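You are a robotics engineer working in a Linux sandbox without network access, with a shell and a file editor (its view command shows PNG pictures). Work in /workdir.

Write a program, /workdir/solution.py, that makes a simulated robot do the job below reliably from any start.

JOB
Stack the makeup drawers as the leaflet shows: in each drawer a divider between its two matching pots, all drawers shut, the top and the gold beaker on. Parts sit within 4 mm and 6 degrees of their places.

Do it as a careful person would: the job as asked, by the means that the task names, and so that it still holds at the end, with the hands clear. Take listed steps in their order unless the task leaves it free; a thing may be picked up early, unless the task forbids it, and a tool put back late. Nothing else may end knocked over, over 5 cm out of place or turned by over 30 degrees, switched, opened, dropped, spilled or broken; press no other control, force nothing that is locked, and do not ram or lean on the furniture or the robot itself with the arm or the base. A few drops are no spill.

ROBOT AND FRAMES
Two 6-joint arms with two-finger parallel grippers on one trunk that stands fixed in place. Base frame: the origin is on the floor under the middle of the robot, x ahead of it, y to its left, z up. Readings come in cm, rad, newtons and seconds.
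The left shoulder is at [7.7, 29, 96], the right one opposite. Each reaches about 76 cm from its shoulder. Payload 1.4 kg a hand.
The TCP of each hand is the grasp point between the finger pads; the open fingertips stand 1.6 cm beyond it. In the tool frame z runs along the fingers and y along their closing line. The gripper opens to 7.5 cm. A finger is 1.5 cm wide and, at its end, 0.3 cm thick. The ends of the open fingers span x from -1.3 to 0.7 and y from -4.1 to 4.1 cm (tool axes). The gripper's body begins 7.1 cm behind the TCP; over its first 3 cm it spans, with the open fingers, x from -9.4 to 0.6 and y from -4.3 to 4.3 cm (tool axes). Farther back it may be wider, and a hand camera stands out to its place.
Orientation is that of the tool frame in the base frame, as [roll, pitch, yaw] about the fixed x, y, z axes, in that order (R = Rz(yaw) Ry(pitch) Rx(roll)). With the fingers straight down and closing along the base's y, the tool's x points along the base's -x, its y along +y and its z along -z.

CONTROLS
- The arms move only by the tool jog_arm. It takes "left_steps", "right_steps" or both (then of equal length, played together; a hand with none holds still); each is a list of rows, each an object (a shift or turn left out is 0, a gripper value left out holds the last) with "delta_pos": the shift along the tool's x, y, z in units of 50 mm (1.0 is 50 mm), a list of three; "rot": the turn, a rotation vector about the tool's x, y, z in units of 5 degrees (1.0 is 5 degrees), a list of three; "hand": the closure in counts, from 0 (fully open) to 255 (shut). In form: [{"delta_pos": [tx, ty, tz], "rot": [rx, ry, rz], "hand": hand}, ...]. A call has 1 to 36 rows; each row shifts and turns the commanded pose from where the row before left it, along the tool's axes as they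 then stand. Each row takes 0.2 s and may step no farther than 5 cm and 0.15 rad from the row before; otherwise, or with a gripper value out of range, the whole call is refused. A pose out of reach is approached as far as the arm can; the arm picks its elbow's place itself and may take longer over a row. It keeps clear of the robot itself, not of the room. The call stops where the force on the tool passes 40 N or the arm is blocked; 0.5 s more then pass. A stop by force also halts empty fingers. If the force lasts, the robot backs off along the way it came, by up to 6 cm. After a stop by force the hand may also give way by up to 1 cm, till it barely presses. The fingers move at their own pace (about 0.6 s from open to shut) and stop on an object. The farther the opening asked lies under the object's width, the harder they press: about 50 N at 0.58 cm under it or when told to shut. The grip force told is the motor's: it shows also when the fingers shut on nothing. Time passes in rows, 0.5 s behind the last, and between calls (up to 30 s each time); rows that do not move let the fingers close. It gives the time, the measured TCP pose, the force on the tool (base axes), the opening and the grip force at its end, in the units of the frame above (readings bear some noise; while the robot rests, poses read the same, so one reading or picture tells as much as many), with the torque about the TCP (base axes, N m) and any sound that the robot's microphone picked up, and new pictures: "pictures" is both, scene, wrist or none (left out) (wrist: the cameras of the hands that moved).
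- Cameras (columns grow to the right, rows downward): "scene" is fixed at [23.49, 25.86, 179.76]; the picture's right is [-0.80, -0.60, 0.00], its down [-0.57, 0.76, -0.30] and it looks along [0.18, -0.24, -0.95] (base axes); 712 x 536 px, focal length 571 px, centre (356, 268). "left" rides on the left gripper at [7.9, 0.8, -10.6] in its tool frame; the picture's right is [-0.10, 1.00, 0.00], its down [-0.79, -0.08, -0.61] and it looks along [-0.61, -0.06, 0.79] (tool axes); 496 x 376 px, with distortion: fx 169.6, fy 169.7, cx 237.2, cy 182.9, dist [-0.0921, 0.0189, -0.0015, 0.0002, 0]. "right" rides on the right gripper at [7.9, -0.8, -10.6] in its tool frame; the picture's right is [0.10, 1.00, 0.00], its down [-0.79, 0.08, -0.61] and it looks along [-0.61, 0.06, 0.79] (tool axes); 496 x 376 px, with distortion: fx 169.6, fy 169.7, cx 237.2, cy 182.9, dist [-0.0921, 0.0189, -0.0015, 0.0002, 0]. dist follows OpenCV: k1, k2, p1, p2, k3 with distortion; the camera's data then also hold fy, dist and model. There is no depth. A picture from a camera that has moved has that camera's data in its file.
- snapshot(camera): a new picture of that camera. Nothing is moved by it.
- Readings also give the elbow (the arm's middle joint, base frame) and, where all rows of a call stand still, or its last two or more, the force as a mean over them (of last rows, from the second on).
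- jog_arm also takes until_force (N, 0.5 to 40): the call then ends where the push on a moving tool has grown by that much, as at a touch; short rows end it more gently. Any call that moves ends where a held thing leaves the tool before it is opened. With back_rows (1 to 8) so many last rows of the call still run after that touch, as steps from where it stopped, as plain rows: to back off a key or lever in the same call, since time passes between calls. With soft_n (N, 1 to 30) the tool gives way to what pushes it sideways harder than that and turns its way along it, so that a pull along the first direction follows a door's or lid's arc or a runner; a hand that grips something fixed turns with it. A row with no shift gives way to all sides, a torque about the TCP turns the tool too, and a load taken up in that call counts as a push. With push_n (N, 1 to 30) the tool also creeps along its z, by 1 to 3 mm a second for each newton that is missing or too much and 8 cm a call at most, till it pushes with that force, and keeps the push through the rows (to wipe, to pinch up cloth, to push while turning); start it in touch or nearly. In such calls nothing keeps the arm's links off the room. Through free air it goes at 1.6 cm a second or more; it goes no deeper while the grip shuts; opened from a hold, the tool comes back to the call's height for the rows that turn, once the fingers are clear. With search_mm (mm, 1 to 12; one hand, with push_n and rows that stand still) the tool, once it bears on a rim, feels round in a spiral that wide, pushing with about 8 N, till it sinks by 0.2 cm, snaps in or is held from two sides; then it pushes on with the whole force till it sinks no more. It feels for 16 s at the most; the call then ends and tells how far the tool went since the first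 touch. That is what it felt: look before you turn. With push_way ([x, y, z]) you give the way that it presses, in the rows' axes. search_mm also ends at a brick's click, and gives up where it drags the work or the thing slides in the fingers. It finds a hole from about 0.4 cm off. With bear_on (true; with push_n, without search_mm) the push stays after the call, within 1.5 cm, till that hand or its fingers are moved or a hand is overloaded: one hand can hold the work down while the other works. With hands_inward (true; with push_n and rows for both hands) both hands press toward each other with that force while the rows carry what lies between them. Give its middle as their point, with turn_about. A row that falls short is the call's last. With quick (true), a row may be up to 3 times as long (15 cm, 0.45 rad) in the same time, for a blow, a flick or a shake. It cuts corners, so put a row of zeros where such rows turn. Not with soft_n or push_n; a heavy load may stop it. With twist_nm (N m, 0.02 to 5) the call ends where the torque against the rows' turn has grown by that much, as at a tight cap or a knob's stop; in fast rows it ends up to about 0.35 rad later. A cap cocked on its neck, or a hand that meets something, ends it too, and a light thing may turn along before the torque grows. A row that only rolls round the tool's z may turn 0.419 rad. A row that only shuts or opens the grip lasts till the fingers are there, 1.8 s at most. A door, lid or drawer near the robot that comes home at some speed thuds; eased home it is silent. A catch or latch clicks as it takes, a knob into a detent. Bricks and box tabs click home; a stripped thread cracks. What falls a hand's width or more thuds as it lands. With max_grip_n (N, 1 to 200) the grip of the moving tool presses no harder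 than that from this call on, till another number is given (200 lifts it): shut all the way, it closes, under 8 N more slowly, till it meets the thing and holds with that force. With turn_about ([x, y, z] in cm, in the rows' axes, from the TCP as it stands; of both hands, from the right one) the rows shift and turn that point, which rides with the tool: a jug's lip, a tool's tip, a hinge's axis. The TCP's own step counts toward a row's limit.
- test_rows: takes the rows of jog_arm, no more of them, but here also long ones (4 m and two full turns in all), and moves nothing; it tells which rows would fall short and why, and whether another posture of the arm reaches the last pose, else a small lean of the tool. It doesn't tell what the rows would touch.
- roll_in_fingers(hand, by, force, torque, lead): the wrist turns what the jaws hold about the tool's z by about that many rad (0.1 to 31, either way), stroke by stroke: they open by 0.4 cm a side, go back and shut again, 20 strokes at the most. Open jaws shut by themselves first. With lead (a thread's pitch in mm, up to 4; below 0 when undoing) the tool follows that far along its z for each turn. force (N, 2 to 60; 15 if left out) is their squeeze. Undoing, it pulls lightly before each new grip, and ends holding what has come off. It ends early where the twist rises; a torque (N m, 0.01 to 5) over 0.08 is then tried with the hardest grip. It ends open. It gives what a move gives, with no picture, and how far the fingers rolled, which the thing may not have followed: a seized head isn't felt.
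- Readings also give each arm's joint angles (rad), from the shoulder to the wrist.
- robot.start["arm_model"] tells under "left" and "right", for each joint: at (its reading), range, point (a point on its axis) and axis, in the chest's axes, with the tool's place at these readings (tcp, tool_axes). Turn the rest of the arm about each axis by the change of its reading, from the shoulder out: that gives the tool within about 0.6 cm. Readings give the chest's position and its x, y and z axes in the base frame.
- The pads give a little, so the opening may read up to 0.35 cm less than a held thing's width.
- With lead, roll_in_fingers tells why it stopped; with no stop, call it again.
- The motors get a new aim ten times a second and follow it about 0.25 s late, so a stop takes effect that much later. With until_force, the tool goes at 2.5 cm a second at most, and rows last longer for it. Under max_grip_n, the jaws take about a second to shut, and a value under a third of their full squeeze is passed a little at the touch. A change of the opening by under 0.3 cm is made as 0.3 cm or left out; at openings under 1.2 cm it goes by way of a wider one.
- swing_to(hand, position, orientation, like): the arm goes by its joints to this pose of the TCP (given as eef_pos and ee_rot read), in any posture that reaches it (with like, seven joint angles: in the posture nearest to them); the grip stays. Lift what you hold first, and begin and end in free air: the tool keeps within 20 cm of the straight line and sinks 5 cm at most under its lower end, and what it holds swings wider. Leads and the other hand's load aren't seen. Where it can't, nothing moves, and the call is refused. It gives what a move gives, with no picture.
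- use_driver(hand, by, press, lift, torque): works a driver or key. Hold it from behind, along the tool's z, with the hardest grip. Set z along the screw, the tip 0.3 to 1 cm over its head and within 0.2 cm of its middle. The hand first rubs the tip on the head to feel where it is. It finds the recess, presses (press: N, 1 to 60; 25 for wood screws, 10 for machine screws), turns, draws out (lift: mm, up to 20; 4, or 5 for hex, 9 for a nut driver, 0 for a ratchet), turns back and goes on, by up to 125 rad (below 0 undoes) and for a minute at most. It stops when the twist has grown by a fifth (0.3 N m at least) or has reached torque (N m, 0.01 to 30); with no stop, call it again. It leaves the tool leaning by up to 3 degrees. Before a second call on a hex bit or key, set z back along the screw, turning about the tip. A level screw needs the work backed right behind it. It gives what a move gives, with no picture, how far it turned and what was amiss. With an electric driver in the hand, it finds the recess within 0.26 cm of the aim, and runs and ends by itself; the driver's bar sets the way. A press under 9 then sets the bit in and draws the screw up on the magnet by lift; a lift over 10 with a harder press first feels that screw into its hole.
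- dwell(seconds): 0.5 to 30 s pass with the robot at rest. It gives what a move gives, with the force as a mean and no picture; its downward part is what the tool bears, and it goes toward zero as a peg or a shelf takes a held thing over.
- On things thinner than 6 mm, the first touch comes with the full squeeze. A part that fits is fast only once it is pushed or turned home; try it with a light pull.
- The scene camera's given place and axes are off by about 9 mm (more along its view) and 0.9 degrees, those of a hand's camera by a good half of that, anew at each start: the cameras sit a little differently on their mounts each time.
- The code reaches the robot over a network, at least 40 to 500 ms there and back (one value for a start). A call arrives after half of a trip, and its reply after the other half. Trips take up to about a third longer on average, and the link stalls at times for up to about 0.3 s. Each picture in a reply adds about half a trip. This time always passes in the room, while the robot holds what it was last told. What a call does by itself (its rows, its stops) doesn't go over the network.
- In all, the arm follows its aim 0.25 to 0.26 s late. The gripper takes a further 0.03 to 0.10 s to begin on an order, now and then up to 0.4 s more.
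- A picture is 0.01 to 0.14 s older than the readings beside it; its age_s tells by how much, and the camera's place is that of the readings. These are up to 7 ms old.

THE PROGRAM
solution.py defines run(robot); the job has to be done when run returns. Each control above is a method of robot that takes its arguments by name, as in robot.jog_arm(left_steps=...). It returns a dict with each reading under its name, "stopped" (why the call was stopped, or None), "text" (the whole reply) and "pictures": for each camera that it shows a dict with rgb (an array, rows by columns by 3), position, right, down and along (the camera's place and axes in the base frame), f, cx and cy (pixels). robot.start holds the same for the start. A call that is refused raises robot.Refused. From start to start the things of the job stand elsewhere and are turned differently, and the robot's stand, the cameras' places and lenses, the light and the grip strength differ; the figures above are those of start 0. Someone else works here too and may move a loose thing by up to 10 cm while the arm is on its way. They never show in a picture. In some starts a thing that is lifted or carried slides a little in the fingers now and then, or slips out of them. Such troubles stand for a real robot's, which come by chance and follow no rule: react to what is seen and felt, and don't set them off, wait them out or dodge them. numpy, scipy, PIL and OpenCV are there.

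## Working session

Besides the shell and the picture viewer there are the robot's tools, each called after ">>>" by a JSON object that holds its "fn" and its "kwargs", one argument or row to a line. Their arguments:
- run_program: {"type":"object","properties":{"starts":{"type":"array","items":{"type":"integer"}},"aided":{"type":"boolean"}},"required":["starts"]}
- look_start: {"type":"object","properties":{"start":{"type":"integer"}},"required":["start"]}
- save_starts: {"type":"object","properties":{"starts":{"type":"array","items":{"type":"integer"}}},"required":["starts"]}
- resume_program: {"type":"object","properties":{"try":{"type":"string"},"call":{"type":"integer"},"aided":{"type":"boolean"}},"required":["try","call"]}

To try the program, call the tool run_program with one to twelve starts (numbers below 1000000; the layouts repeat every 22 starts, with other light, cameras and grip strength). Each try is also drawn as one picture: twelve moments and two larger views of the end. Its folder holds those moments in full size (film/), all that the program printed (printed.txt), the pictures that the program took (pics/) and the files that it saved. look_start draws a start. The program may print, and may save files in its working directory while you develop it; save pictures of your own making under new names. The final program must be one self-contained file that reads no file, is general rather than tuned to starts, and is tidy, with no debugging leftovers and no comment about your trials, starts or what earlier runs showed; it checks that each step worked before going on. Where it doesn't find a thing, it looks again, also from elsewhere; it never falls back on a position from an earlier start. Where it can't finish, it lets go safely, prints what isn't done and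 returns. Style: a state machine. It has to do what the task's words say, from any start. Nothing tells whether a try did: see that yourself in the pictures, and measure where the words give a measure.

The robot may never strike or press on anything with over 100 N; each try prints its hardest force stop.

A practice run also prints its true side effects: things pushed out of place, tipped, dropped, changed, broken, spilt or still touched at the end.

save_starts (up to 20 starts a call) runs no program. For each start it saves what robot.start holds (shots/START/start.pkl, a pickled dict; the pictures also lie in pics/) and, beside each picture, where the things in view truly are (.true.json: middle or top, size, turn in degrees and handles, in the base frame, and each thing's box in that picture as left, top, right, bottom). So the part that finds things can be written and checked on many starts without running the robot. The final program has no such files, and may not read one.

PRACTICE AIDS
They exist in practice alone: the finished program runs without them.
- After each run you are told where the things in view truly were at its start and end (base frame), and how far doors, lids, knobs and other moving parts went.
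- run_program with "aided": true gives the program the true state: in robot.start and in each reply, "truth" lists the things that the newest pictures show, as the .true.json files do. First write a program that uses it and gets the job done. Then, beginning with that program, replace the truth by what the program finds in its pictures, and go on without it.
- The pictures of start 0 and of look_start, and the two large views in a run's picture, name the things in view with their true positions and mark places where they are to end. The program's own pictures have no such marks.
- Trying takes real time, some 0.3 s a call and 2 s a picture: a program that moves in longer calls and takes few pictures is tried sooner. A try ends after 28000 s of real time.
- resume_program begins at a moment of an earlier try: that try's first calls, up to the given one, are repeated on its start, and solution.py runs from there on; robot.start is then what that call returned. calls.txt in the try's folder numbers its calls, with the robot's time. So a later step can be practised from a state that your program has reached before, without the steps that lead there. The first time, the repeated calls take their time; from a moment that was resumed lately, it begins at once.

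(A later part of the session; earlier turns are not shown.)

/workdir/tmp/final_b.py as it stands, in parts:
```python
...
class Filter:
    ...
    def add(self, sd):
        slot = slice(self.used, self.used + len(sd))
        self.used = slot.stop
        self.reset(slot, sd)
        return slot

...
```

```bash
cd /workdir && ls runs | tail -3; cut -c1-190 runs/041_start4412/log.txt | sed -n '14,75p'
```

```text
039_start4421
039_start4429
041_start4412
 #19 lift r w1.18 Fz-6 off-4.7 P@g 19.4 173.7 11.8/-7.3 -3.6 -6.2 hand -1.5 -0.3 -1.4/-0.0 -0.1 -0.1 | ba*52
 #20 bring r w1.18 Fz-3 off-2.6 P@g 7.6 -10.2 16.1/-1.6 -2.0 0.4 hand -1.6 -0.3 -1.4/-0.0 -0.2 -0.2 | ba*54 po35 ra35 di33 di32
 #21 stand_o r w1.18 Fz-5 off-2.7 P@g 2.3 -2.3 7.9/-0.6 -0.4 0.2 | ba*57 ra32 di31
 #22 stand_o r w1.18 Fz0 off-2.1 P@g 0.8 -0.3 0.6/-0.0 -0.1 0.2 | ba*55 ra28 di32 di33
 #24 release r w2.27 Fz-1 off-0.4 P@g 0.5 -0.0 0.5/-0.1 -0.1 0.7 | ba*55 di34
APPROACH yellow drawer at 2 cm left at [54.31 28.37 74.8 ] lean 0 yaw -89 grip [ 2.01 -3.75  2.7 ] tilt 28 cost 0.8 spot None
 #26 approac l w1.90 Fz-0 off-0.2 T@g -7.7 0.5 51.6/-0.2 1.3 0.1 | dr*61 fr12
 #27 approac l w1.90 Fz0 off0.3 T@g -1.5 0.3 35.1/0.3 0.1 0.3 | dr*60
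 #28 grasp l w1.90 Fz0 off0.3 T@g 0.6 -0.6 0.1/0.1 0.1 -0.1 | dr*50
 #30 lift l w0.25 Fz-2 off-0.8 P@g -363.1 95.0 11.5/-1.3 -0.3 0.2 hand 0.3 -0.1 -0.9/-0.2 -0.0 -0.3 TRUE -363.2 96.9 12.5 0 t1 | dr*49
 #31 bring l w0.25 Fz-0 off-0.5 P@g 3.9 2.1 91.9/0.1 0.1 -1.1 hand 0.1 0.1 -0.7/0.0 -0.1 -0.1 TRUE -9.4 2.5 93.5 1 t1 | dr*46 ba46
 #32 line_up l w0.25 Fz-2 off-0.6 P@g 1.9 -3.8 52.1/-0.3 -4.9 0.1 TRUE -12.8 -2.4 53.5 2 t4 | dr*46 di-1
 #33 enter l w0.25 Fz3 off1.4 P@g 1.7 -2.9 44.4/1.3 2.5 0.0 TRUE -10.7 -1.4 46.5 2 t3 | dr*31 di20
 #34 back_ou l w0.25 Fz-2 off-1.3 P@g 0.5 -4.3 50.1/0.9 2.8 0.1 hand -0.1 0.2 -1.7/-0.2 3.7 -0.1 TRUE -11.8 -3.4 50.5 2 t4 | dr*47 di13
 #35 line_up l w0.25 Fz-0 off-0.6 P@g 1.9 -5.4 51.9/-0.2 -4.7 0.2 TRUE -11.8 -4.4 53.5 2 t4 | dr*50
 #36 line_up l w0.25 Fz0 off-0.3 P@g 1.9 -4.4 51.8/0.0 -4.8 0.0 TRUE -11.8 -3.4 53.5 2 t5 | dr*49
 #37 enter l w0.25 Fz2 off1.3 P@g 1.7 -2.7 44.2/0.9 3.2 -0.0 TRUE -8.7 -1.5 45.5 2 t4 | dr*40
 #38 back_ou l w0.25 Fz-2 off-1.0 P@g 1.2 -2.9 52.6/0.4 3.4 -0.1 hand -0.7 -0.1 -2.7/0.3 8.2 0.0 TRUE -9.8 -3.5 53.5 2 t4 | dr*49 ba25
 #39 line_up l w0.25 Fz-1 off-0.6 P@g 3.0 -3.4 53.3/0.2 -5.1 0.2 TRUE -10.8 -3.4 53.5 2 t5 | dr*51 ba24
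 #40 enter l w0.25 Fz3 off1.3 P@g 1.2 -1.1 44.2/0.5 3.3 -0.1 TRUE -9.7 -0.5 45.5 2 t4 | dr*17
 #41 back_ou l w0.25 Fz-2 off-0.9 P@g 0.1 -1.7 54.4/0.0 3.6 0.2 hand -1.4 -0.2 -4.2/1.0 12.7 0.1 TRUE -10.7 -1.4 54.5 2 t4 | dr*50 ba27
 #42 line_up l w0.25 Fz-0 off-0.5 P@g 3.6 -3.7 53.8/0.1 -5.1 0.0 TRUE -9.8 -3.5 53.5 2 t5 | dr*58 ba25
 #43 line_up l w0.25 Fz2 off0.0 P@g 3.8 -3.4 53.7/0.0 -5.3 0.2 TRUE -9.8 -3.5 53.5 2 t5 | dr*59 ba25
 #44 line_up l w0.25 Fz0 off0.1 P@g 3.8 -3.7 54.0/0.0 -5.2 -0.1 TRUE -9.8 -4.5 54.5 2 t5 | dr*60 ba28
 #45 enter l w0.25 Fz4 off1.4 P@g 1.9 -1.3 44.2/1.5 4.2 0.2 TRUE -7.8 -2.6 44.5 2 t5 | dr*21 ba24
 #46 back_ou l w0.25 Fz-2 off-1.0 P@g 0.0 -3.1 52.6/0.7 4.9 0.1 hand -1.8 0.0 -5.4/0.8 18.4 0.3 TRUE -9.8 -4.5 51.5 2 t5 | dr*61 ba33
 #47 line_up l w0.25 Fz-0 off-0.4 P@g 2.9 -3.2 53.9/0.3 -4.6 0.3 TRUE -9.8 -4.5 53.5 2 t5 | dr*60 ba32
 #48 line_up l w0.25 Fz2 off0.2 P@g 2.8 -2.8 54.5/0.5 -5.7 0.3 TRUE -9.8 -4.5 53.5 2 t5 | dr*60 ba31
 #49 line_up l w0.25 Fz2 off0.2 P@g 2.5 -3.1 54.7/0.5 -5.8 0.5 TRUE -10.8 -4.4 53.5 2 t5 | dr*60 ba33
 #50 line_up l w0.25 Fz2 off0.4 P@g 2.8 -3.2 54.3/0.1 -5.3 0.1 TRUE -9.7 -5.5 52.5 1 t4 | dr*60 ba30
 #52 enter l w0.25 Fz4 off1.6 P@g 6.7 1.8 43.8/1.5 -2.4 0.3 TRUE -3.6 -0.8 41.5 3 t2 | dr*60
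 #53 back_ou l w0.25 Fz-2 off-1.0 P@g 8.1 -0.4 49.3/0.8 -2.0 0.1 hand -4.1 0.6 -7.8/0.1 17.0 -0.1 TRUE -3.5 -2.8 46.5 2 t2 | dr*60 ba27
SET_ASIDE 
 #54 bring l w0.25 Fz-0 off-0.1 P@g 0.9 -5.8 14.1/-0.6 0.4 0.1 hand -3.9 0.6 -7.3/0.0 17.1 -0.2 | dr*56
 #55 stand_o l w0.25 Fz-1 off-0.1 P@g -1.5 0.5 8.4/0.1 -0.2 0.1 | dr*57
 #56 stand_o l w0.25 Fz3 off1.0 P@g -1.5 1.9 4.6/0.3 -0.3 0.3 | dr*60 fr29
 #58 release l w1.35 Fz-1 off-0.4 P@g 2.3 0.3 0.3/-0.0 -0.3 -0.6 | dr*51
APPROACH yellow drawer at 2 cm left at [55.53 24.77 74.83] lean 0 yaw -91 grip [-3.38 -3.75  2.81] tilt 19 cost 1.2 spot None
 #59 approac l w1.85 Fz0 off-0.3 T@g -2.4 1.6 55.9/0.5 0.1 0.2 | dr*61 fr21
 #60 approac l w1.85 Fz-0 off0.3 T@g -0.3 1.3 34.0/0.2 0.1 0.2 | dr*58 dr35
 #61 grasp l w1.85 Fz1 off0.3 T@g 0.8 -0.6 0.7/-0.0 -0.2 -0.1 | dr*59
 #63 lift l w0.25 Fz-2 off-0.8 P@g -324.7 107.9 13.0/-1.0 -0.1 -1.5 hand 0.6 -0.2 -0.9/-0.1 0.5 0.1 TRUE -328.5 100.9 13.5 -0 t1 | dr*59
 #64 bring l w0.25 Fz-3 off-0.3 P@g 0.9 -7.3 86.9/-0.6 0.3 -0.0 hand 0.3 -0.2 -0.7/-0.1 0.5 0.0 TRUE -13.6 -6.6 89.5 2 t1 | dr*53 ba21
FIND_TOWER 
 #65 find_to l w0.25 Fz-2 off-0.8 P@g 0.8 -7.9 97.7/-0.7 0.3 -0.0 TRUE -13.6 -7.6 99.5 2 t1 | dr*53 ba22
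 #66 find_to l w0.25 Fz-2 off-0.3 P@g 34.1 -1.7 129.4/-0.1 0.0 1.3 TRUE 22.5 -4.2 131.5 2 t1 | dr*55 ba23
 #67 find_to l w0.25 Fz0 off-1.0 P@g 1.6 35.6 87.9/0.1 0.2 0.2 TRUE -10.7 35.4 89.5 1 t1 | dr*56 ba17
 #68 find_to l w0.25 Fz-0 off0.1 P@g 0.6 -1.9 72.8/0.4 0.1 -0.1 TRUE -0.2 -2.8 73.5 -0 t1 | dr*53 ba49
 #69 line_up l w0.25 Fz-1 off-0.8 P@g 2.8 -2.0 52.7/0.1 -5.4 0.1 TRUE -0.2 -2.8 53.5 -0 t5 | dr*48 ba55
 #70 line_up l w0.25 Fz-1 off-0.3 P@g 0.9 -2.8 53.7/0.1 -4.7 0.2 TRUE -2.3 -3.8 54.5 -0 t4 | dr*50 ba52
 #71 line_up l w0.25 Fz-0 off-0.1 P@g 4.1 -2.8 53.6/0.2 -5.2 -0.0 TRUE 1.7 -3.8 53.5 -0 t5 | dr*48 ba55
 #72 line_up l w0.25 Fz-1 off-0.4 P@g 3.4 -4.4 52.2/0.1 -4.9 -0.0 TRUE 0.7 -4.8 52.5 -0 t5 | dr*50 ba55
 #73 enter l w0.25 Fz-0 off0.1 P@g 1.2 -4.3 28.7/0.1 -0.4 -0.1 TRUE -0.3 -4.8 29.5 -0 t0 | dr*55 ba55
 #74 seat l w0.25 Fz0 off0.4 P@g 2.1 -3.5 -0.2/0.1 -0.1 -0.2 TRUE -0.3 -3.8 0.5 -0 t0 | ba58 dr*63
 #75 slide_s l w0.25 Fz-1 off-0.1 P@g 1.4 0.5 -0.3/0.2 -0.0 -0.2 TRUE -1.2 0.2 0.5 -0 t0 | ba58 dr*63
 #77 release l w1.35 Fz-1 off-0.6 P@g 2.4 0.7 0.7/-0.2 -0.5 -2.4 TRUE -1.2 0.2 0.5 -0 t0 | ba53 dr*50 po-4 po6
APPROACH yellow drawer at 2 cm right at [44.7  -9.4  76.58] lean 1 yaw -93 grip [-2.02 -3.75  2.81] tilt 19 cost 0.2 spot None
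 #79 approac r w1.38 Fz-0 off-0.0 T@g 12.6 -0.2 54.3/-0.4 0.5 -3.1 | ba35 dr*49
 #80 approac r w1.38 Fz1 off0.2 T@g -1.0 0.8 34.2/0.5 0.2 0.1 | ba49 dr*38
 #81 grasp r w1.38 Fz1 off0.3 T@g 1.0 -2.8 -0.9/-0.6 -0.3 0.0 | ba56 dr*39
 #82 grasp r w1.38 Fz-0 off-0.2 T@g -0.6 0.9 1.9/0.1 0.3 0.1 | ba35 dr*37
 #84 slide_s r w0.25 Fz-1 off-0.1 P@g -11.7 -1.4 2.1/0.1 1.2 0.4 TRUE -0.4 -1.8 2.5 1 t2 | ba41 dr*43 fr30
```

```bash
cd /workdir && cut -c1-170 runs/041_start4412/log.txt | sed -n '76,200p' | awk 'NR<=40 || /^[A-Z]/' ; python dev/show.py '041_start4412' 31 32 68 69 z1.5
```

```text
 #85 slide_s r w0.25 Fz0 off0.6 P@g -12.0 -0.8 2.3/-0.3 1.6 0.5 TRUE -0.3 -0.8 2.5 1 t2 | ba41 dr*44 fr31
 #87 release r w1.35 Fz-1 off-0.4 P@g -11.8 -1.3 0.9/-0.6 0.5 0.4 TRUE -0.3 -0.8 0.5 1 t0 | ba37 dr*42
APPROACH yellow drawer at 2 cm right at [44.61 -7.9  76.58] lean 1 yaw -90 grip [ 3.35 -3.75  2.92] tilt 10 cost 0.9 spot None
 #88 approac r w1.35 Fz-0 off0.2 T@g -0.2 -1.5 55.3/0.6 0.3 0.0 | ba27 dr*46
 #89 approac r w1.35 Fz1 off0.3 T@g 0.1 -1.6 32.2/0.0 0.0 -0.0 | ba23 dr*47
 #90 grasp r w1.35 Fz0 off0.3 T@g 1.3 -1.3 -0.9/-0.4 -0.1 -0.0 | ba27 dr*47
 #92 slide_s r w0.25 Fz-0 off-0.1 P@g -13.5 -1.1 2.2/-0.3 1.4 0.6 TRUE -0.4 -0.8 2.5 0 t2 | ba24 dr*47
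 #93 slide_s r w0.25 Fz2 off0.6 P@g -13.8 -1.1 2.2/-0.3 1.5 0.5 TRUE -0.4 -0.8 2.5 0 t2 | ba24 dr*47
 #95 release r w1.35 Fz-0 off-0.4 P@g -14.7 -1.4 0.9/-1.0 0.6 0.2 TRUE -0.4 -0.8 0.5 0 t0 | ba27 dr*50
APPROACH yellow drawer at 2 cm right at [44.6  -7.61 76.58] lean 1 yaw -90 grip [ 3.35 -3.75  2.92] tilt 10 cost 0.9 spot None
 #96 approac r w1.35 Fz-0 off0.4 T@g -0.8 -1.3 54.1/-0.1 -0.2 1.8 | ba30 dr*54
 #97 approac r w1.35 Fz1 off0.3 T@g -0.7 -1.5 32.9/0.0 -0.3 -0.0 | ba32 dr*50
 #98 grasp r w1.35 Fz1 off0.4 T@g 0.1 0.7 0.8/-0.1 0.0 -0.1 | ba27 dr*49
 #100 slide_s r w0.25 Fz-0 off-0.1 P@g -15.1 -1.2 2.8/-0.3 1.2 0.5 TRUE 0.6 0.2 1.5 0 t1 | ba25 dr*50
 #101 slide_s r w0.25 Fz2 off0.6 P@g -16.1 -1.1 3.7/-0.4 2.2 0.4 TRUE -0.4 0.2 2.5 0 t2 | ba25 dr*51
 #103 release r w1.35 Fz-1 off-0.3 P@g -15.5 -0.3 4.2/-0.3 1.4 0.2 TRUE -0.4 0.2 0.5 0 t0 | ba23 dr*50
APPROACH yellow drawer at 2 cm right at [44.72 -7.52 76.91] lean 1 yaw -90 grip [ 3.35 -3.75  2.92] tilt 10 cost 0.9 spot None
 #104 approac r w1.35 Fz1 off0.3 T@g -3.8 -1.2 53.5/-0.2 -0.1 -0.2 | ba34 dr*51
 #105 approac r w1.35 Fz-0 off0.2 T@g -1.8 -0.9 33.9/-0.0 -0.0 -0.0 | ba30 dr*49
 #106 grasp r w1.35 Fz2 off0.4 T@g -0.2 -0.5 0.4/0.0 0.1 -0.1 | ba26 dr*38
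 #108 slide_s r w0.25 Fz2 off0.3 P@g -11.1 -0.3 4.4/-0.5 0.4 0.8 TRUE 0.6 0.2 0.5 0 t0 | ba20 dr*45
 #110 release r w1.35 Fz-1 off-0.4 P@g -11.5 -0.0 4.7/-0.6 0.2 0.4 TRUE 0.6 0.2 0.5 0 t0 | ba32 dr*57
APPROACH yellow drawer at 2 cm right at [44.75 -7.9  76.96] lean 1 yaw -90 grip [ 3.35 -3.75  2.92] tilt 10 cost 0.9 spot None
 #111 approac r w1.35 Fz0 off0.5 T@g -1.0 0.7 56.3/0.3 0.0 -0.0 | ba34 dr*51
 #112 approac r w1.35 Fz1 off0.4 T@g -0.3 -1.5 34.0/-0.6 -0.1 -0.0 | ba30 dr*49
 #113 grasp r w1.35 Fz0 off0.4 T@g 0.1 -0.9 -0.1/-0.1 -0.1 0.1 | ba26 dr*43
 #115 slide_s r w0.25 Fz2 off0.4 P@g -10.3 -0.6 5.6/-0.4 1.0 0.4 TRUE 0.6 0.2 1.5 0 t1 | ba22 dr*49
 #117 release r w1.35 Fz-1 off-0.3 P@g -10.6 -0.1 6.6/-0.2 0.5 0.7 TRUE 0.6 0.2 0.5 0 t0 | ba31 dr*52
APPROACH yellow drawer at 2 cm right at [44.76 -7.98 77.14] lean 0 yaw -90 grip [ 3.35 -3.75  2.92] tilt 10 cost 0.9 spot None
 #118 approac r w1.35 Fz1 off0.4 T@g -0.8 0.3 55.3/0.1 -0.3 -0.3 | ba31 dr*56
 #119 approac r w1.35 Fz1 off0.4 T@g -0.9 0.2 34.0/-0.1 -0.1 0.3 | ba30 dr*53
 #120 grasp r w1.35 Fz1 off0.5 T@g -0.8 0.4 0.9/0.4 0.1 0.1 | ba22 dr*39
 #122 lift r w0.25 Fz-1 off-0.5 P@g -12.7 -5.5 36.6/-2.7 1.3 2.2 hand -1.8 1.4 1.4/-2.3 -0.4 -1.0 TRUE -0.6 -1.8 30.5 1 t2 | dr*47 ba16
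 #123 bring r w0.25 Fz0 off0.2 P@g 1.7 -5.1 86.5/0.0 -2.0 -0.0 hand -1.3 1.7 1.9/-2.1 1.4 -0.9 TRUE 12.9 -1.3 81.5 -2 t4 | dr*39 ba26 po20
FIND_TOWER 
 #124 find_to r w0.25 Fz-5 off-0.5 P@g 3.1 -6.6 94.9/-0.0 -3.1 -0.1 TRUE 13.8 -3.3 90.5 -2 t4 | dr*41 ba26 po22
 #125 find_to r w0.25 Fz-2 off-0.3 P@g -3.2 117.8 93.3/0.6 -0.5 -0.1 TRUE 11.0 120.9 90.5 -1 t2 | dr*43 ba32 po18 po8
 #126 find_to r w0.25 Fz-0 off0.2 P@g 2.3 -8.5 64.1/-0.3 -0.7 0.4 TRUE 12.6 -5.2 60.5 -1 t3 | dr*46 ba28
 #127 line_up r w0.25 Fz4 off0.4 P@g -1.5 -5.6 54.8/-0.3 4.2 0.2 TRUE 9.7 -2.1 51.5 -1 t3 | dr*48 ba26
 #128 line_up r w0.25 Fz4 off0.6 P@g -1.3 -5.3 55.8/-0.2 4.9 0.0 TRUE 9.8 -2.1 51.5 -2 t3 | dr*48 ba27
SET_ASIDE 
GIVE_UP 
FINISH 
```

View /workdir/tmp/s.png

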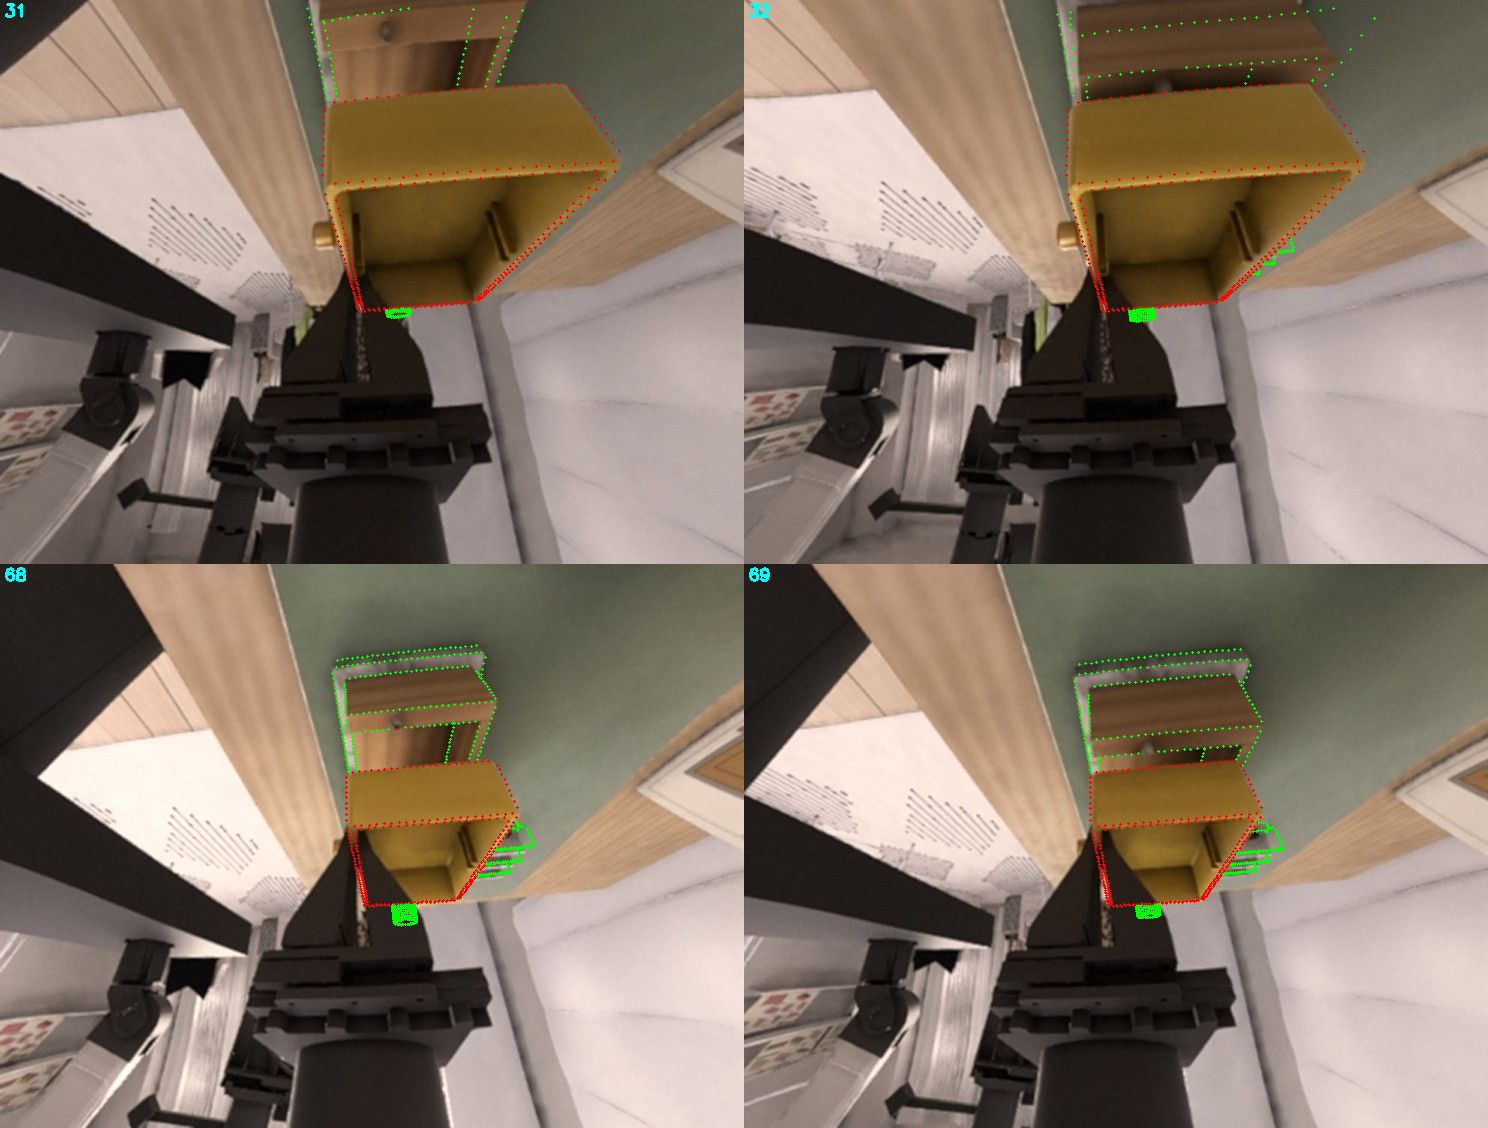

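```bash
cd /workdir
cat > /tmp/st.py <<'E'
import glob,re,numpy as np
first,later=[],[]
for f in sorted(glob.glob('/workdir/runs/0[2-4][0-9]_start*/log.txt')):
    if f[14:17]<'024': continue
    seen=set(); cur=None
    for l in open(f):
        if l.startswith('APPROACH'): cur=l.split()[2]; spot='spot None' not in l
        m=re.match(r' #(\d+) bring (\w) .*P@g (\S+) (\S+) .*TRUE (\S+) (\S+)',l)
        if cur=='base' and ' release ' in l: seen={l.split()[2]}
        if m and not spot and cur!='base':
            e=np.hypot(float(m[3]),float(m[4])); d=np.hypot(float(m[3])-float(m[5]),float(m[4])-float(m[6]))
            (later if m[2] in seen else first).append((e,d,f[14:-8],m[1],cur)); seen.add(m[2])
for n,a in(('first',first),('later',later)):
    e=np.array([x[0] for x in a]); d=np.array([x[1] for x in a]); print(n,len(a),np.percentile(e,[50,90,99,100]).round(1),'est err',np.percentile(d,[50,90,99,100]).round(1)); print([(round(x[1]),)+x[2:] for x in sorted(a,key=lambda x:-x[1])[:8]])
E
python /tmp/st.py; cat src/e_plan.py | sed -n 1,376p
```

```text
first 61 [ 4.4  7.7 20.1 30.7] est err [ 0.9  2.4 25.7 39.7]
[(40, '026_start186', '205', 'drawer'), (16, '032_start213', '44', 'drawer'), (16, '026_start186', '239', 'drawer'), (13, '041_start4412', '31', 'drawer'), (4, '030_start202', '33', 'drawer'), (4, '025_start188', '35', 'drawer'), (2, '038_start225', '59', 'divider'), (2, '025_start195', '49', 'divider')]
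later 805 [ 2.7  5.4  8.  22.4] est err [ 0.8  1.6  6.2 31.5]
[(32, '025_start186', '326', 'drawer'), (23, '025_start186', '292', 'drawer'), (19, '025_start186', '261', 'drawer'), (15, '041_start4412', '64', 'drawer'), (14, '025_start186', '226', 'drawer'), (12, '041_start4412', '123', 'drawer'), (7, '025_start186', '205', 'drawer'), (7, '025_start195', '103', 'drawer')]

# ---------------------------------------------------------------------------------- planning

def on_the_mat(xs, ys):
    """Poses on the mat (places x yaws)."""
    places = np.array(list(itertools.product(xs, ys, [MAT_TOP])))
    return pose(spin(Z, np.arange(0, 360, 15) * DEG), places[:, None])


def facing_down(place, yaw, tilt):
    """A tool pose with the fingers down, tilted away from the camera's side and turned, both in degrees."""
    return pose(spin(Z, yaw * DEG) @ spin(Y, -tilt * DEG) @ FINGERS_DOWN, place)


TILTS = np.array([-12, 0, 10, 19, 28, 37, 46, 55]) * DEG
WEDGE = 19 * DEG
PICK_LIFT = 5.5
SPOTS = on_the_mat(np.arange(28, 62, 2.5), np.arange(-45, 50, 2.5))
SITES = on_the_mat(np.arange(30, 56, 1.5), np.arange(-20, 22, 2))
LOOKOUTS = np.array([facing_down(place, yaw, tilt) for *place, yaw, tilt in itertools.product(
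    range(26, 60, 6), range(-48, 49, 8), (91, 98), range(-50, 51, 25), (12, 30))])
GLANCES = np.array(list(itertools.product(range(-12, 13, 4), range(-12, 13, 4), (2, 6))))


class Grips:
    """Ways to hold a kind of part: tool poses in the part's frame, each with its width and a cost.

    A hold is the point of the part's top that is gripped, the side that the camera is on in degrees,
    the width and the depth of the grip, and its cost. Each is tried with the tool tilted in its plane.
    """

    def __init__(self, kind, holds, squeeze):
        grips = []
        for (top, heading, width, depth, cost), tilt in itertools.product(holds, TILTS):
            rotation = spin(Z, heading * DEG - np.pi) @ spin(Y, -tilt) @ FINGERS_DOWN
            on_pad = np.array([-0.15, 0, 1.65]) - 0.6 * depth * np.array([np.sin(WEDGE), 0, np.cos(WEDGE)])
            tool = pose(rotation, top - 0.4 * depth * Z - rotation @ on_pad)
            if SHAPES[kind].depth_in(carry(tool, hand_points(width + 0.6)), 0.22).max() < 0:
                grips.append((tool, width, tilt, cost + ((tilt - 14 * DEG) / (22 * DEG)) ** 2))
        self.poses, self.widths, self.tilts, self.costs = map(np.array, zip(*grips))
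        self.squeeze = squeeze


def frame_holds(top, side_cost):
    return ([((0, 3.95, top), heading, 0.6, 2.8, 0) for heading in (0, 180)]
            + [((x, 3.95, top), heading, 0.6, 2.8, 2.5) for x, heading in ((3.5, 0), (-3.5, 180))]
            + [((x, y, top), heading, 1.2, 2.8, side_cost) for x in (-6.5, 6.5)
               for y, heading in ((0.4, 90), (-0.4, -90))])


def round_holds(top, width, depth):
    return [((0, 0, top), heading, width, depth, 0.3 + 0.3 * np.sin(heading * DEG)) for heading in range(0, 360, 15)]


GRIPS = {kind: Grips(kind, holds, squeeze) for kind, squeeze, holds in (
    ('base', 60, frame_holds(PLINTH + LEVEL, 1.5)),
    ('frame', 45, frame_holds(LEVEL, 0.3)),
    ('drawer', 40, [((x, y, 3.6), heading, 0.26, 2.3, 0.7 * ((x > 0) == (heading == 0)))
                    for x in (-2.7, 2.7) for y in (-3.75, 3.75) for heading in (0, 180)]
     + [((x, 0, 3.6), heading, 0.26, 2.3, 0.3) for x in (-5.65, 5.65) for heading in (90, -90)]),
    ('top', 40, [((0, 0, 3.8), heading, 0.55, 1.8, 0) for heading in (90, -90)]
     + [((0, 0, 3.8), heading, 5.9, 1.8, 7) for heading in (0, 180)]),
    ('divider', 40, [((0, 0, 3.1), heading, 0.4, 1.6, cost) for heading, cost in ((90, 2.5), (-90, 0))]),
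    ('pot', 25, round_holds(2.7, 3.8, 1.6)),
    ('beaker', 20, round_holds(7.0, 4.3, 2.5)))}

# How far a seated part may seem to be beside its place and above it.
LEEWAYS = {'drawer': (0.3, 0.7), 'divider': (0.55, 0.8), 'pot': (0.25, 0.8), 'beaker': (0.3, 0.3)}
# A drawer lands short of its place and slides shut. A divider bears on the back wall, which keeps the drawer shut.
LANDINGS = {'drawer': -0.4, 'divider': 0.18}


class Step:
    """One part of the leaflet: its seat on the part below, and the height at which it first meets that part."""

    def __init__(self, kind, colour, support=None, seat=np.eye(4), mouth=0.0):
        self.kind, self.name, self.support, self.seat, self.mouth = kind, f'{colour} {kind}', support, seat, mouth
        self.in_tower = support.in_tower @ seat if support else seat
        self.landing = shift(y=LANDINGS.get(kind, 0))
        self.hover = mouth + (2.8 if kind in LEEWAYS else 2)
        self.leeway, self.headroom = LEEWAYS.get(kind, (0.4, 0.45))
        self.put_down_cost = 25 if kind == 'divider' else 6
        self.part = None

    def __str__(self):
        return f'{self.name} at {self.in_tower[2, 3]:.0f} cm'

    @property
    def done(self):
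        return self.part is not None and self.part.seated

    def ways_in(self, misses):
        """Lists of offsets from the seat that lead from just above the mouth to inside it.

        The misses are the offsets at which earlier tries got stuck.
        """
        if self.kind == 'drawer':
            return [self.dipping(end, 5.78, 5 * DEG, 0.1, 0) for end in (X, -X)]
        if self.kind == 'divider':
            # A held divider's length is seen poorly, so each new try starts somewhere else along it,
            # and against the side to which it slid off.
            along = (-0.15, -0.05, 0.1, -0.4, -0.15)[len(misses) % 5]
            across = np.clip(-0.5 * misses[-1][0, 3], -0.15, 0.15) if misses else 0
            return [shift(across) @ self.dipping(Y, 3.55, 4 * DEG, 0.04, along)]
        return [raised(self.landing, np.array([self.mouth + 0.8, max(self.mouth - 1.3, -0.4)]))]

    def dipping(self, end, half, angle, play, aside):
        """One end dips in and slides up to the wall, which then guides the other end in."""
        tilted = pose(spin(np.cross(Z, end), angle), half * np.sin(angle) * Z)
        stages = ((tilted, aside - play - 0.14, 0.55), (tilted, aside - play - 0.14, -0.5),
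                  (tilted, aside + play + 0.14, -0.5), (np.eye(4), play + 0.08, -0.7), (np.eye(4), 0, -1.3))
        return np.array([self.landing @ pose(place=along * end + (self.mouth + up) * Z) @ T for T, along, up in stages])


def leaflet():
    steps = [Step('base', 'wood')]
    frame, foot = steps[0], PLINTH
    for colour in DRAWER_COLOURS:
        drawer = Step('drawer', colour, frame, shift(0, DRAWER_SHUT, foot + FRAME_FLOOR), LEVEL - FRAME_FLOOR)
        steps += [drawer, Step('divider', 'white', drawer, shift(z=DRAWER_FLOOR), 3.3)]
        steps += [Step('pot', colour, drawer, shift(x, 0, DRAWER_FLOOR), 3.3) for x in (-2.88, 2.88)]
        kind = 'top' if colour == DRAWER_COLOURS[-1] else 'frame'
        frame, foot = Step(kind, 'wood', frame, shift(z=foot + LEVEL), 0.8), 0
        steps.append(frame)
    return steps + [Step('beaker', 'gold', frame, shift(-3.3, 0, 0.6), 0.7)]


class Transfer:
    """A plan for one arm to take a part with one grip, to its seat or to a spot on the mat."""

    def __init__(self, cost, arm, part, grip, relabel, spot=None):
        grips = GRIPS[part.kind]
        self.cost, self.arm, self.part, self.relabel, self.spot = cost, arm, part, relabel, spot
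        self.origin = None
        self.grip, self.width, self.squeeze = grips.poses[grip], grips.widths[grip], grips.squeeze


def cheapest(costs, count):
    """The indices of the least of the finite costs, in rising order."""
    order = np.argsort(costs, axis=None)[:min(count, np.isfinite(costs).sum())]
    return list(zip(*np.unravel_index(order, costs.shape)))


def crowding(points, obstacles):
    """The cost of what is in the way of a hand with these points."""
    obstacles = [(shape, T) for shape, T in obstacles if length(T[:2, 3] - points[0, :2]) < 26]
    if overlap(points, obstacles, HAND_GIRTH + 0.15) > 0:
        return np.inf
    return 1.5 * sum(overlap(points, obstacles, HAND_GIRTH + margin) > -0.3 for margin in (0.5, 1.0))


def gap(shape, T, other_shape, other):
    """The free room between the outline of a shape, at one or many poses, and that of another."""
    rooms = []
    for relative, own, far in ((inverse(other) @ T, other_shape, shape), (inverse(T) @ other, shape, other_shape)):
        rooms.append(np.abs(relative[..., :2, 3]) - own.size[:2] - np.abs(relative[..., :2, :2]) @ far.size[:2])
    return np.max(rooms, axis=(0, -1))


class Planner:
    """Chooses the tower's site, the arm and grip for each part, and paths over what is on the table."""

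    def __init__(self, world, steps):
        self.world, self.steps, self.site = world, steps, None
        self.blocked_spots, self.failed_picks = [], {arm: [] for arm in world.arms}
        self.seat_costs = {step: self.seat_cost(step) for step in steps}

    def seat_cost(self, step):
        """The grips' costs, infinite where the hand would meet the tower at the part's seat."""
        grips, stand = GRIPS[step.kind], shift(z=MAT_TOP)
        tower = [(SHAPES[earlier.kind], stand @ earlier.in_tower) for earlier in self.steps[:self.steps.index(step)]]
        points = np.array([carry(stand @ step.in_tower @ grip, hand_points(width + 0.9))
                           for grip, width in zip(grips.poses, grips.widths)])
        # A camera that looks nearly level judges the distance to the seat poorly.
        poor_sight = 2 * np.square(np.clip(grips.tilts / DEG - 37, 0, None) / 9) * bool(step.support)
        return (grips.costs + poor_sight + np.where(overlap(points, tower, HAND_GIRTH + 0.3) < -0.15, 0, np.inf)
                + 1.0 * (overlap(points, tower, HAND_GIRTH + 0.6) > -0.3))

    def shun(self, step, grip):
        """Makes a grip with which a part would not go in, and those like it, costlier for that step."""
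        unlike = length([to_twist(T) / spread(2, 10) for T in inverse(grip) @ GRIPS[step.kind].poses])
        self.seat_costs[step] += 4 * np.exp(-unlike ** 2 / 2)

    def obstacles(self, skip):
        return [(part.shape, part.pose) for part in self.world.known() if part is not skip]

    @staticmethod
    def reach_cost(arm, tools, lift):
        slack = np.minimum(arm.angles_for(tools)[1], arm.angles_for(raised(tools, lift))[1])
        return np.where(slack > 0.06, np.square(np.clip(0.3 - slack, 0, None) / 0.16), np.inf)

    def pick_costs(self, arm, part, T, careful=True):
        """For each grip, what it costs to take the part from the pose T, and which of its like turns is best."""
        grips, angles = GRIPS[part.kind], np.arange(part.shape.turns) * 2 * np.pi / part.shape.turns
        tools = T @ pose(spin(Z, angles))[:, None] @ grips.poses
        costs = self.reach_cost(arm, tools, PICK_LIFT) + 0.15 * arm.angles_for(tools)[0][..., 5] ** 2
        if careful:
            others, worked_out = self.obstacles(part), {}
            for index in zip(*np.nonzero(np.isfinite(costs))):
                key = tuple(tools[index][:3].round(2).ravel() + 0.0)
                if key not in worked_out:
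                    points = carry(tools[index], hand_points(self.opening(part, grips.widths[index[1]])))
                    clear = overlap(points, [(part.shape, T)], 0.1) <= 0
                    worked_out[key] = crowding(points, others) if clear else np.inf
                costs[index] += worked_out[key]
            for tool in self.failed_picks[arm]:
                costs += 5 * ((length((tools - tool)[..., :3, 3]) < 4) & (tools[..., :3, 0] @ tool[:3, 0] > 0.94))
        return costs.min(0), angles[costs.argmin(0)]

    def opening(self, part, width):
        """How far the fingers open around a part: less inside the tower than on the mat."""
        return min(width + (1.1 if part.holder is self.world.base else 1.6), FULL_OPENING)

    def place_costs(self, arm, step, goals):
        costs = np.full(goals.shape[:-2] + self.seat_costs[step].shape, np.inf)
        usable = np.isfinite(self.seat_costs[step])
        tools = goals[..., None, :, :] @ GRIPS[step.kind].poses[usable]
        costs[..., usable] = self.reach_cost(arm, tools, step.hover) + self.seat_costs[step][usable]
        return costs

    def room_at(self, part, spots):
        """The room that is left around a part at each of these poses; less than none off the mat."""
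        taken = self.obstacles(part) + self.blocked_spots
        if self.site is not None and part is not self.world.base:
            taken.append((SHAPES['base'], self.site))
        room = np.min([gap(part.shape, spots, shape, T) for shape, T in taken], axis=0)
        return np.where(self.world.on_mat(part.shape, spots, 0.8), room, -1)

    def rough_cost(self, steps, parts, sites):
        """The least cost of sharing out like parts among their seats, for each site of the tower."""
        costs = {}
        for step in steps:
            places = {arm: self.place_costs(arm, step, sites @ step.in_tower) for arm in self.world.arms}
            indirect = [place.min(-1) + 1.5 * step.put_down_cost for place in places.values()]
            for part in parts:
                direct = [(place + self.pick_costs(arm, part, part.pose, not step.support)[0]).min(-1)
                          for arm, place in places.items()]
                costs[step, part] = np.min(direct + indirect, axis=0)
        return np.min([sum(costs[pair] for pair in zip(steps, order)) for order in itertools.permutations(parts)], 0)

    def choose_site(self):
        """Puts the tower where all its parts can be brought at the least cost."""
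        room = self.room_at(self.world.base, SITES)
        sites, room = SITES[room > 1.2], room[room > 1.2]
        total = 0.7 * np.clip(6 - room, 0, None) ** 2 + 3 * (1 + sites[:, 1, 0])
        for name in dict.fromkeys(step.name for step in self.steps):
            hopeful = total < total.min(initial=np.inf) + 25
            total, sites = total[hopeful], sites[hopeful]
            total = total + self.rough_cost([step for step in self.steps if step.name == name],
                                            [part for part in self.world.known() if part.name == name], sites)
        if np.isfinite(total).any():
            self.site = sites[total.argmin()]
        return self.site is not None

    def goal(self, step):
        return step.support.part.pose @ step.seat if step.support else self.site

    def transfer(self, step, parts):
        """The cheapest way to bring one of these parts to its seat, or to where it can be gripped anew."""
        places = {arm: self.place_costs(arm, step, self.goal(step)) for arm in self.world.arms}
        picks = {(arm, part): self.pick_costs(arm, part, part.pose) for arm in self.world.arms for part in parts}
        plans = []
        for (arm, part), (pick, relabels) in picks.items():
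            grip = (pick + places[arm]).argmin()
            plans.append(Transfer((pick + places[arm])[grip], arm, part, grip, relabels[grip]))
        if min(plan.cost for plan in plans) > step.put_down_cost + 2:
            plans += [self.put_down(step, arm, part, *pick, places) for (arm, part), pick in picks.items()
                      if np.isfinite(pick[0]).any()]
        later = [other for other in self.steps if other.name == step.name and other is not step and not other.done]
        rest = {part: self.rough_cost(later, [other for other in parts if other is not part], self.world.base.pose)
                for part in parts}
        best = min(plans, key=lambda plan: plan.cost + min(rest[plan.part], 99))
        return best if np.isfinite(best.cost) else None

    def put_down(self, step, arm, part, pick, relabels, places):
        """The best spot on the mat from which a second grip can take the part on."""
        grips = GRIPS[part.kind]
        spots, room = SPOTS, self.room_at(part, SPOTS)
        free = room > 1.2

        def best_grip(hand, costs):
            usable = np.argsort(costs)[:min(24, np.isfinite(costs).sum())]
            total = np.full(room.shape + costs.shape, np.inf)
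            reach = self.reach_cost(hand, spots[free][:, None] @ grips.poses[usable], PICK_LIFT)
            total[(*(index[:, None] for index in np.nonzero(free)), usable)] = reach + costs[usable]
            return total.min(-1), total.argmin(-1)

        first, grip = best_grip(arm, pick + grips.costs)
        second = np.min([best_grip(hand, costs)[0] for hand, costs in places.items()], axis=0)
        second = np.tile(second.reshape(len(spots), part.shape.turns, -1).min(1), part.shape.turns)
        way = length(spots[..., :2, 3] - part.pose[:2, 3])
        total = step.put_down_cost + first + second + 0.3 * np.clip(5 - room, 0, None) ** 2 + 0.02 * way
        best = Transfer(np.inf, arm, part, 0, 0)
        for index in cheapest(total, 200):
            if total[index] > best.cost - 1:
                break
            spot, chosen = spots[index], grip[index]
            points = carry(spot @ grips.poses[chosen], hand_points(grips.widths[chosen] + 1.1))
            cost = total[index] + crowding(points, self.obstacles(part))
            if cost < best.cost:
                cost += min((self.pick_costs(hand, part, spot)[0] + costs).min() for hand, costs in places.items())
                cost -= second[index]
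            if cost < best.cost:
                best = Transfer(cost, arm, part, chosen, relabels[chosen], spot)
        return best

    def can_seat(self, arm, step):
        """Whether the arm can bring its load to the seat, the way it lies in the fingers now."""
        tool = self.goal(step) @ inverse(arm.held.relative)
        tower = [(done.part.shape, done.part.pose) for done in self.steps if done.done]
        return (min(arm.angles_for(raised(tool, np.array([0, step.hover])))[1]) > 0.02
                and overlap(carry(tool, hand_points(arm.opening + 0.5)), tower, HAND_GIRTH) < 0.1)

    def spot_for_load(self, arm, origin):
        """A near and free spot on the mat where an arm can set down what it took from the origin."""
        spots = np.vstack([SPOTS.reshape(-1, 4, 4), [pose(spin(Z, yaw_of(origin)), (*origin[:2, 3], MAT_TOP))]])
        room, tools = self.room_at(arm.held, spots), spots @ inverse(arm.held.relative)
        cost = (self.reach_cost(arm, tools, PICK_LIFT) + np.where(room > 0.3, 10 * (room < 1.2), np.inf)
                + 0.3 * np.clip(5 - room, 0, None) ** 2 + 0.05 * length(spots[:, :2, 3] - arm.held.pose[:2, 3]))
        options, points = cheapest(cost, 300), hand_points(arm.opening + 1.1)
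        for index in options:
            cost[index] += crowding(carry(tools[index], points), self.obstacles(arm.held))
        best = min(options, key=cost.__getitem__, default=None)
        return spots[best] if best and np.isfinite(cost[best]) else None

    def lookout(self, points, weights, visited):
        """The arm and the new tool pose that show these points best from near, and which of them they show."""
        costs, shown = [], []
        for arm in self.world.arms:
            local = carry(inverse(LOOKOUTS @ arm.mount), points)
            aside, down, ahead = np.abs(local[..., 0]), local[..., 1], local[..., 2]
            past_fingers = down < ahead * np.where(aside > 0.55 * ahead, 0.3, -0.25)
            shown.append(past_fingers * (aside < 1.1 * ahead) * (down > -0.9 * ahead)
                         * np.clip((NEAR - 2 - length(local)) / 8, 0, 1))
            places = LOOKOUTS[:, :3, 3]
            been = (length(places[:, None] - np.reshape(visited, (-1, 3))) < 8).any(1)
            costs.append(0.1 * self.reach_cost(arm, LOOKOUTS, 0) + 0.004 * length(places - arm.tool[:3, 3])
                         + np.where(been | ~shown[-1].any(1), np.inf, -shown[-1] @ weights))
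        for side, index in cheapest(np.array(costs), 400):
            if overlap(carry(LOOKOUTS[index], hand_points(FULL_OPENING)), self.obstacles(None), 3) < -4:
                return self.world.arms[side], LOOKOUTS[index], shown[side][index] > 0
        return None

    def glance(self, arm, view, hover, visited):
        """A new tool pose near one over the tower, from which the camera sees much of it past the load."""
        goals, load = pose(hover[:3, :3], hover[:3, 3] + GLANCES), arm.held
        mount = inverse(arm.tool) @ arm.camera()[0]
        frame = [step.part for step in self.steps if step.done and step.kind in ('base', 'frame', 'top')][-1]
        points = carry(inverse(goals @ mount) @ frame.pose, frame.shape.points)
        to_load = inverse(load.relative) @ mount
        hidden = load.shape.hides(carry(to_load, points).reshape(-1, 3), to_load[:3, 3], 0.4).reshape(len(goals), -1)
        shown = (view.shows(points) & ~hidden).mean(1)
        been = (length(goals[:, None, :3, 3] - np.reshape(visited, (-1, 3))) < 5).any(1)
        cost = np.where(been | (arm.angles_for(goals)[1] < 0.04), np.inf, 0.02 * length(GLANCES) - np.sqrt(shown))
        return goals[cost.argmin()] if np.isfinite(cost).any() else None

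    def path(self, arm, goal, clearance=1.8):
        """Tool poses from where an arm is to a goal, carrying its load just over all that lies between."""
        start = arm.tool
        first, last = arm.linkage.solve(start)[0], arm.linkage.solve(goal)[0]
        count = int(max(np.abs(last - first).max() / 0.1, length(goal[:3, 3] - start[:3, 3]) / 2.2)) + 1
        ramp = np.r_[0, 0.1, 0.4, 0.9:count + 0.1, count + 0.4, count + 0.7, count + 0.8]
        shares = ramp / ramp[-1]
        tools = np.array([arm.linkage.forward(first + (last - first) * share)[0] for share in shares])
        tools[:, 2, 3] = start[2, 3] + (goal[2, 3] - start[2, 3]) * shares
        points = hand_points(arm.opening)
        if arm.held:
            points = np.vstack([points, carry(arm.held.relative, arm.held.shape.underside)])
            clearance += arm.held.shape.sway
        way = np.r_[0, np.cumsum(length(np.diff(carry(tools, points[::20]), axis=0)).max(-1))]
        slopes = 0.8 * np.clip(np.abs(way - way[:, None]) - 4.5, 0, None)
        for _ in range(2):
            needed = overlap(carry(tools, points), self.obstacles(arm.held), 1.2) + clearance
            tools = arm.nearest(raised(tools, np.clip((needed - slopes).max(1), 0, None)))
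        return line(start, tools[0], 1.0) + list(tools) + line(tools[-1], goal, 1.0)
```

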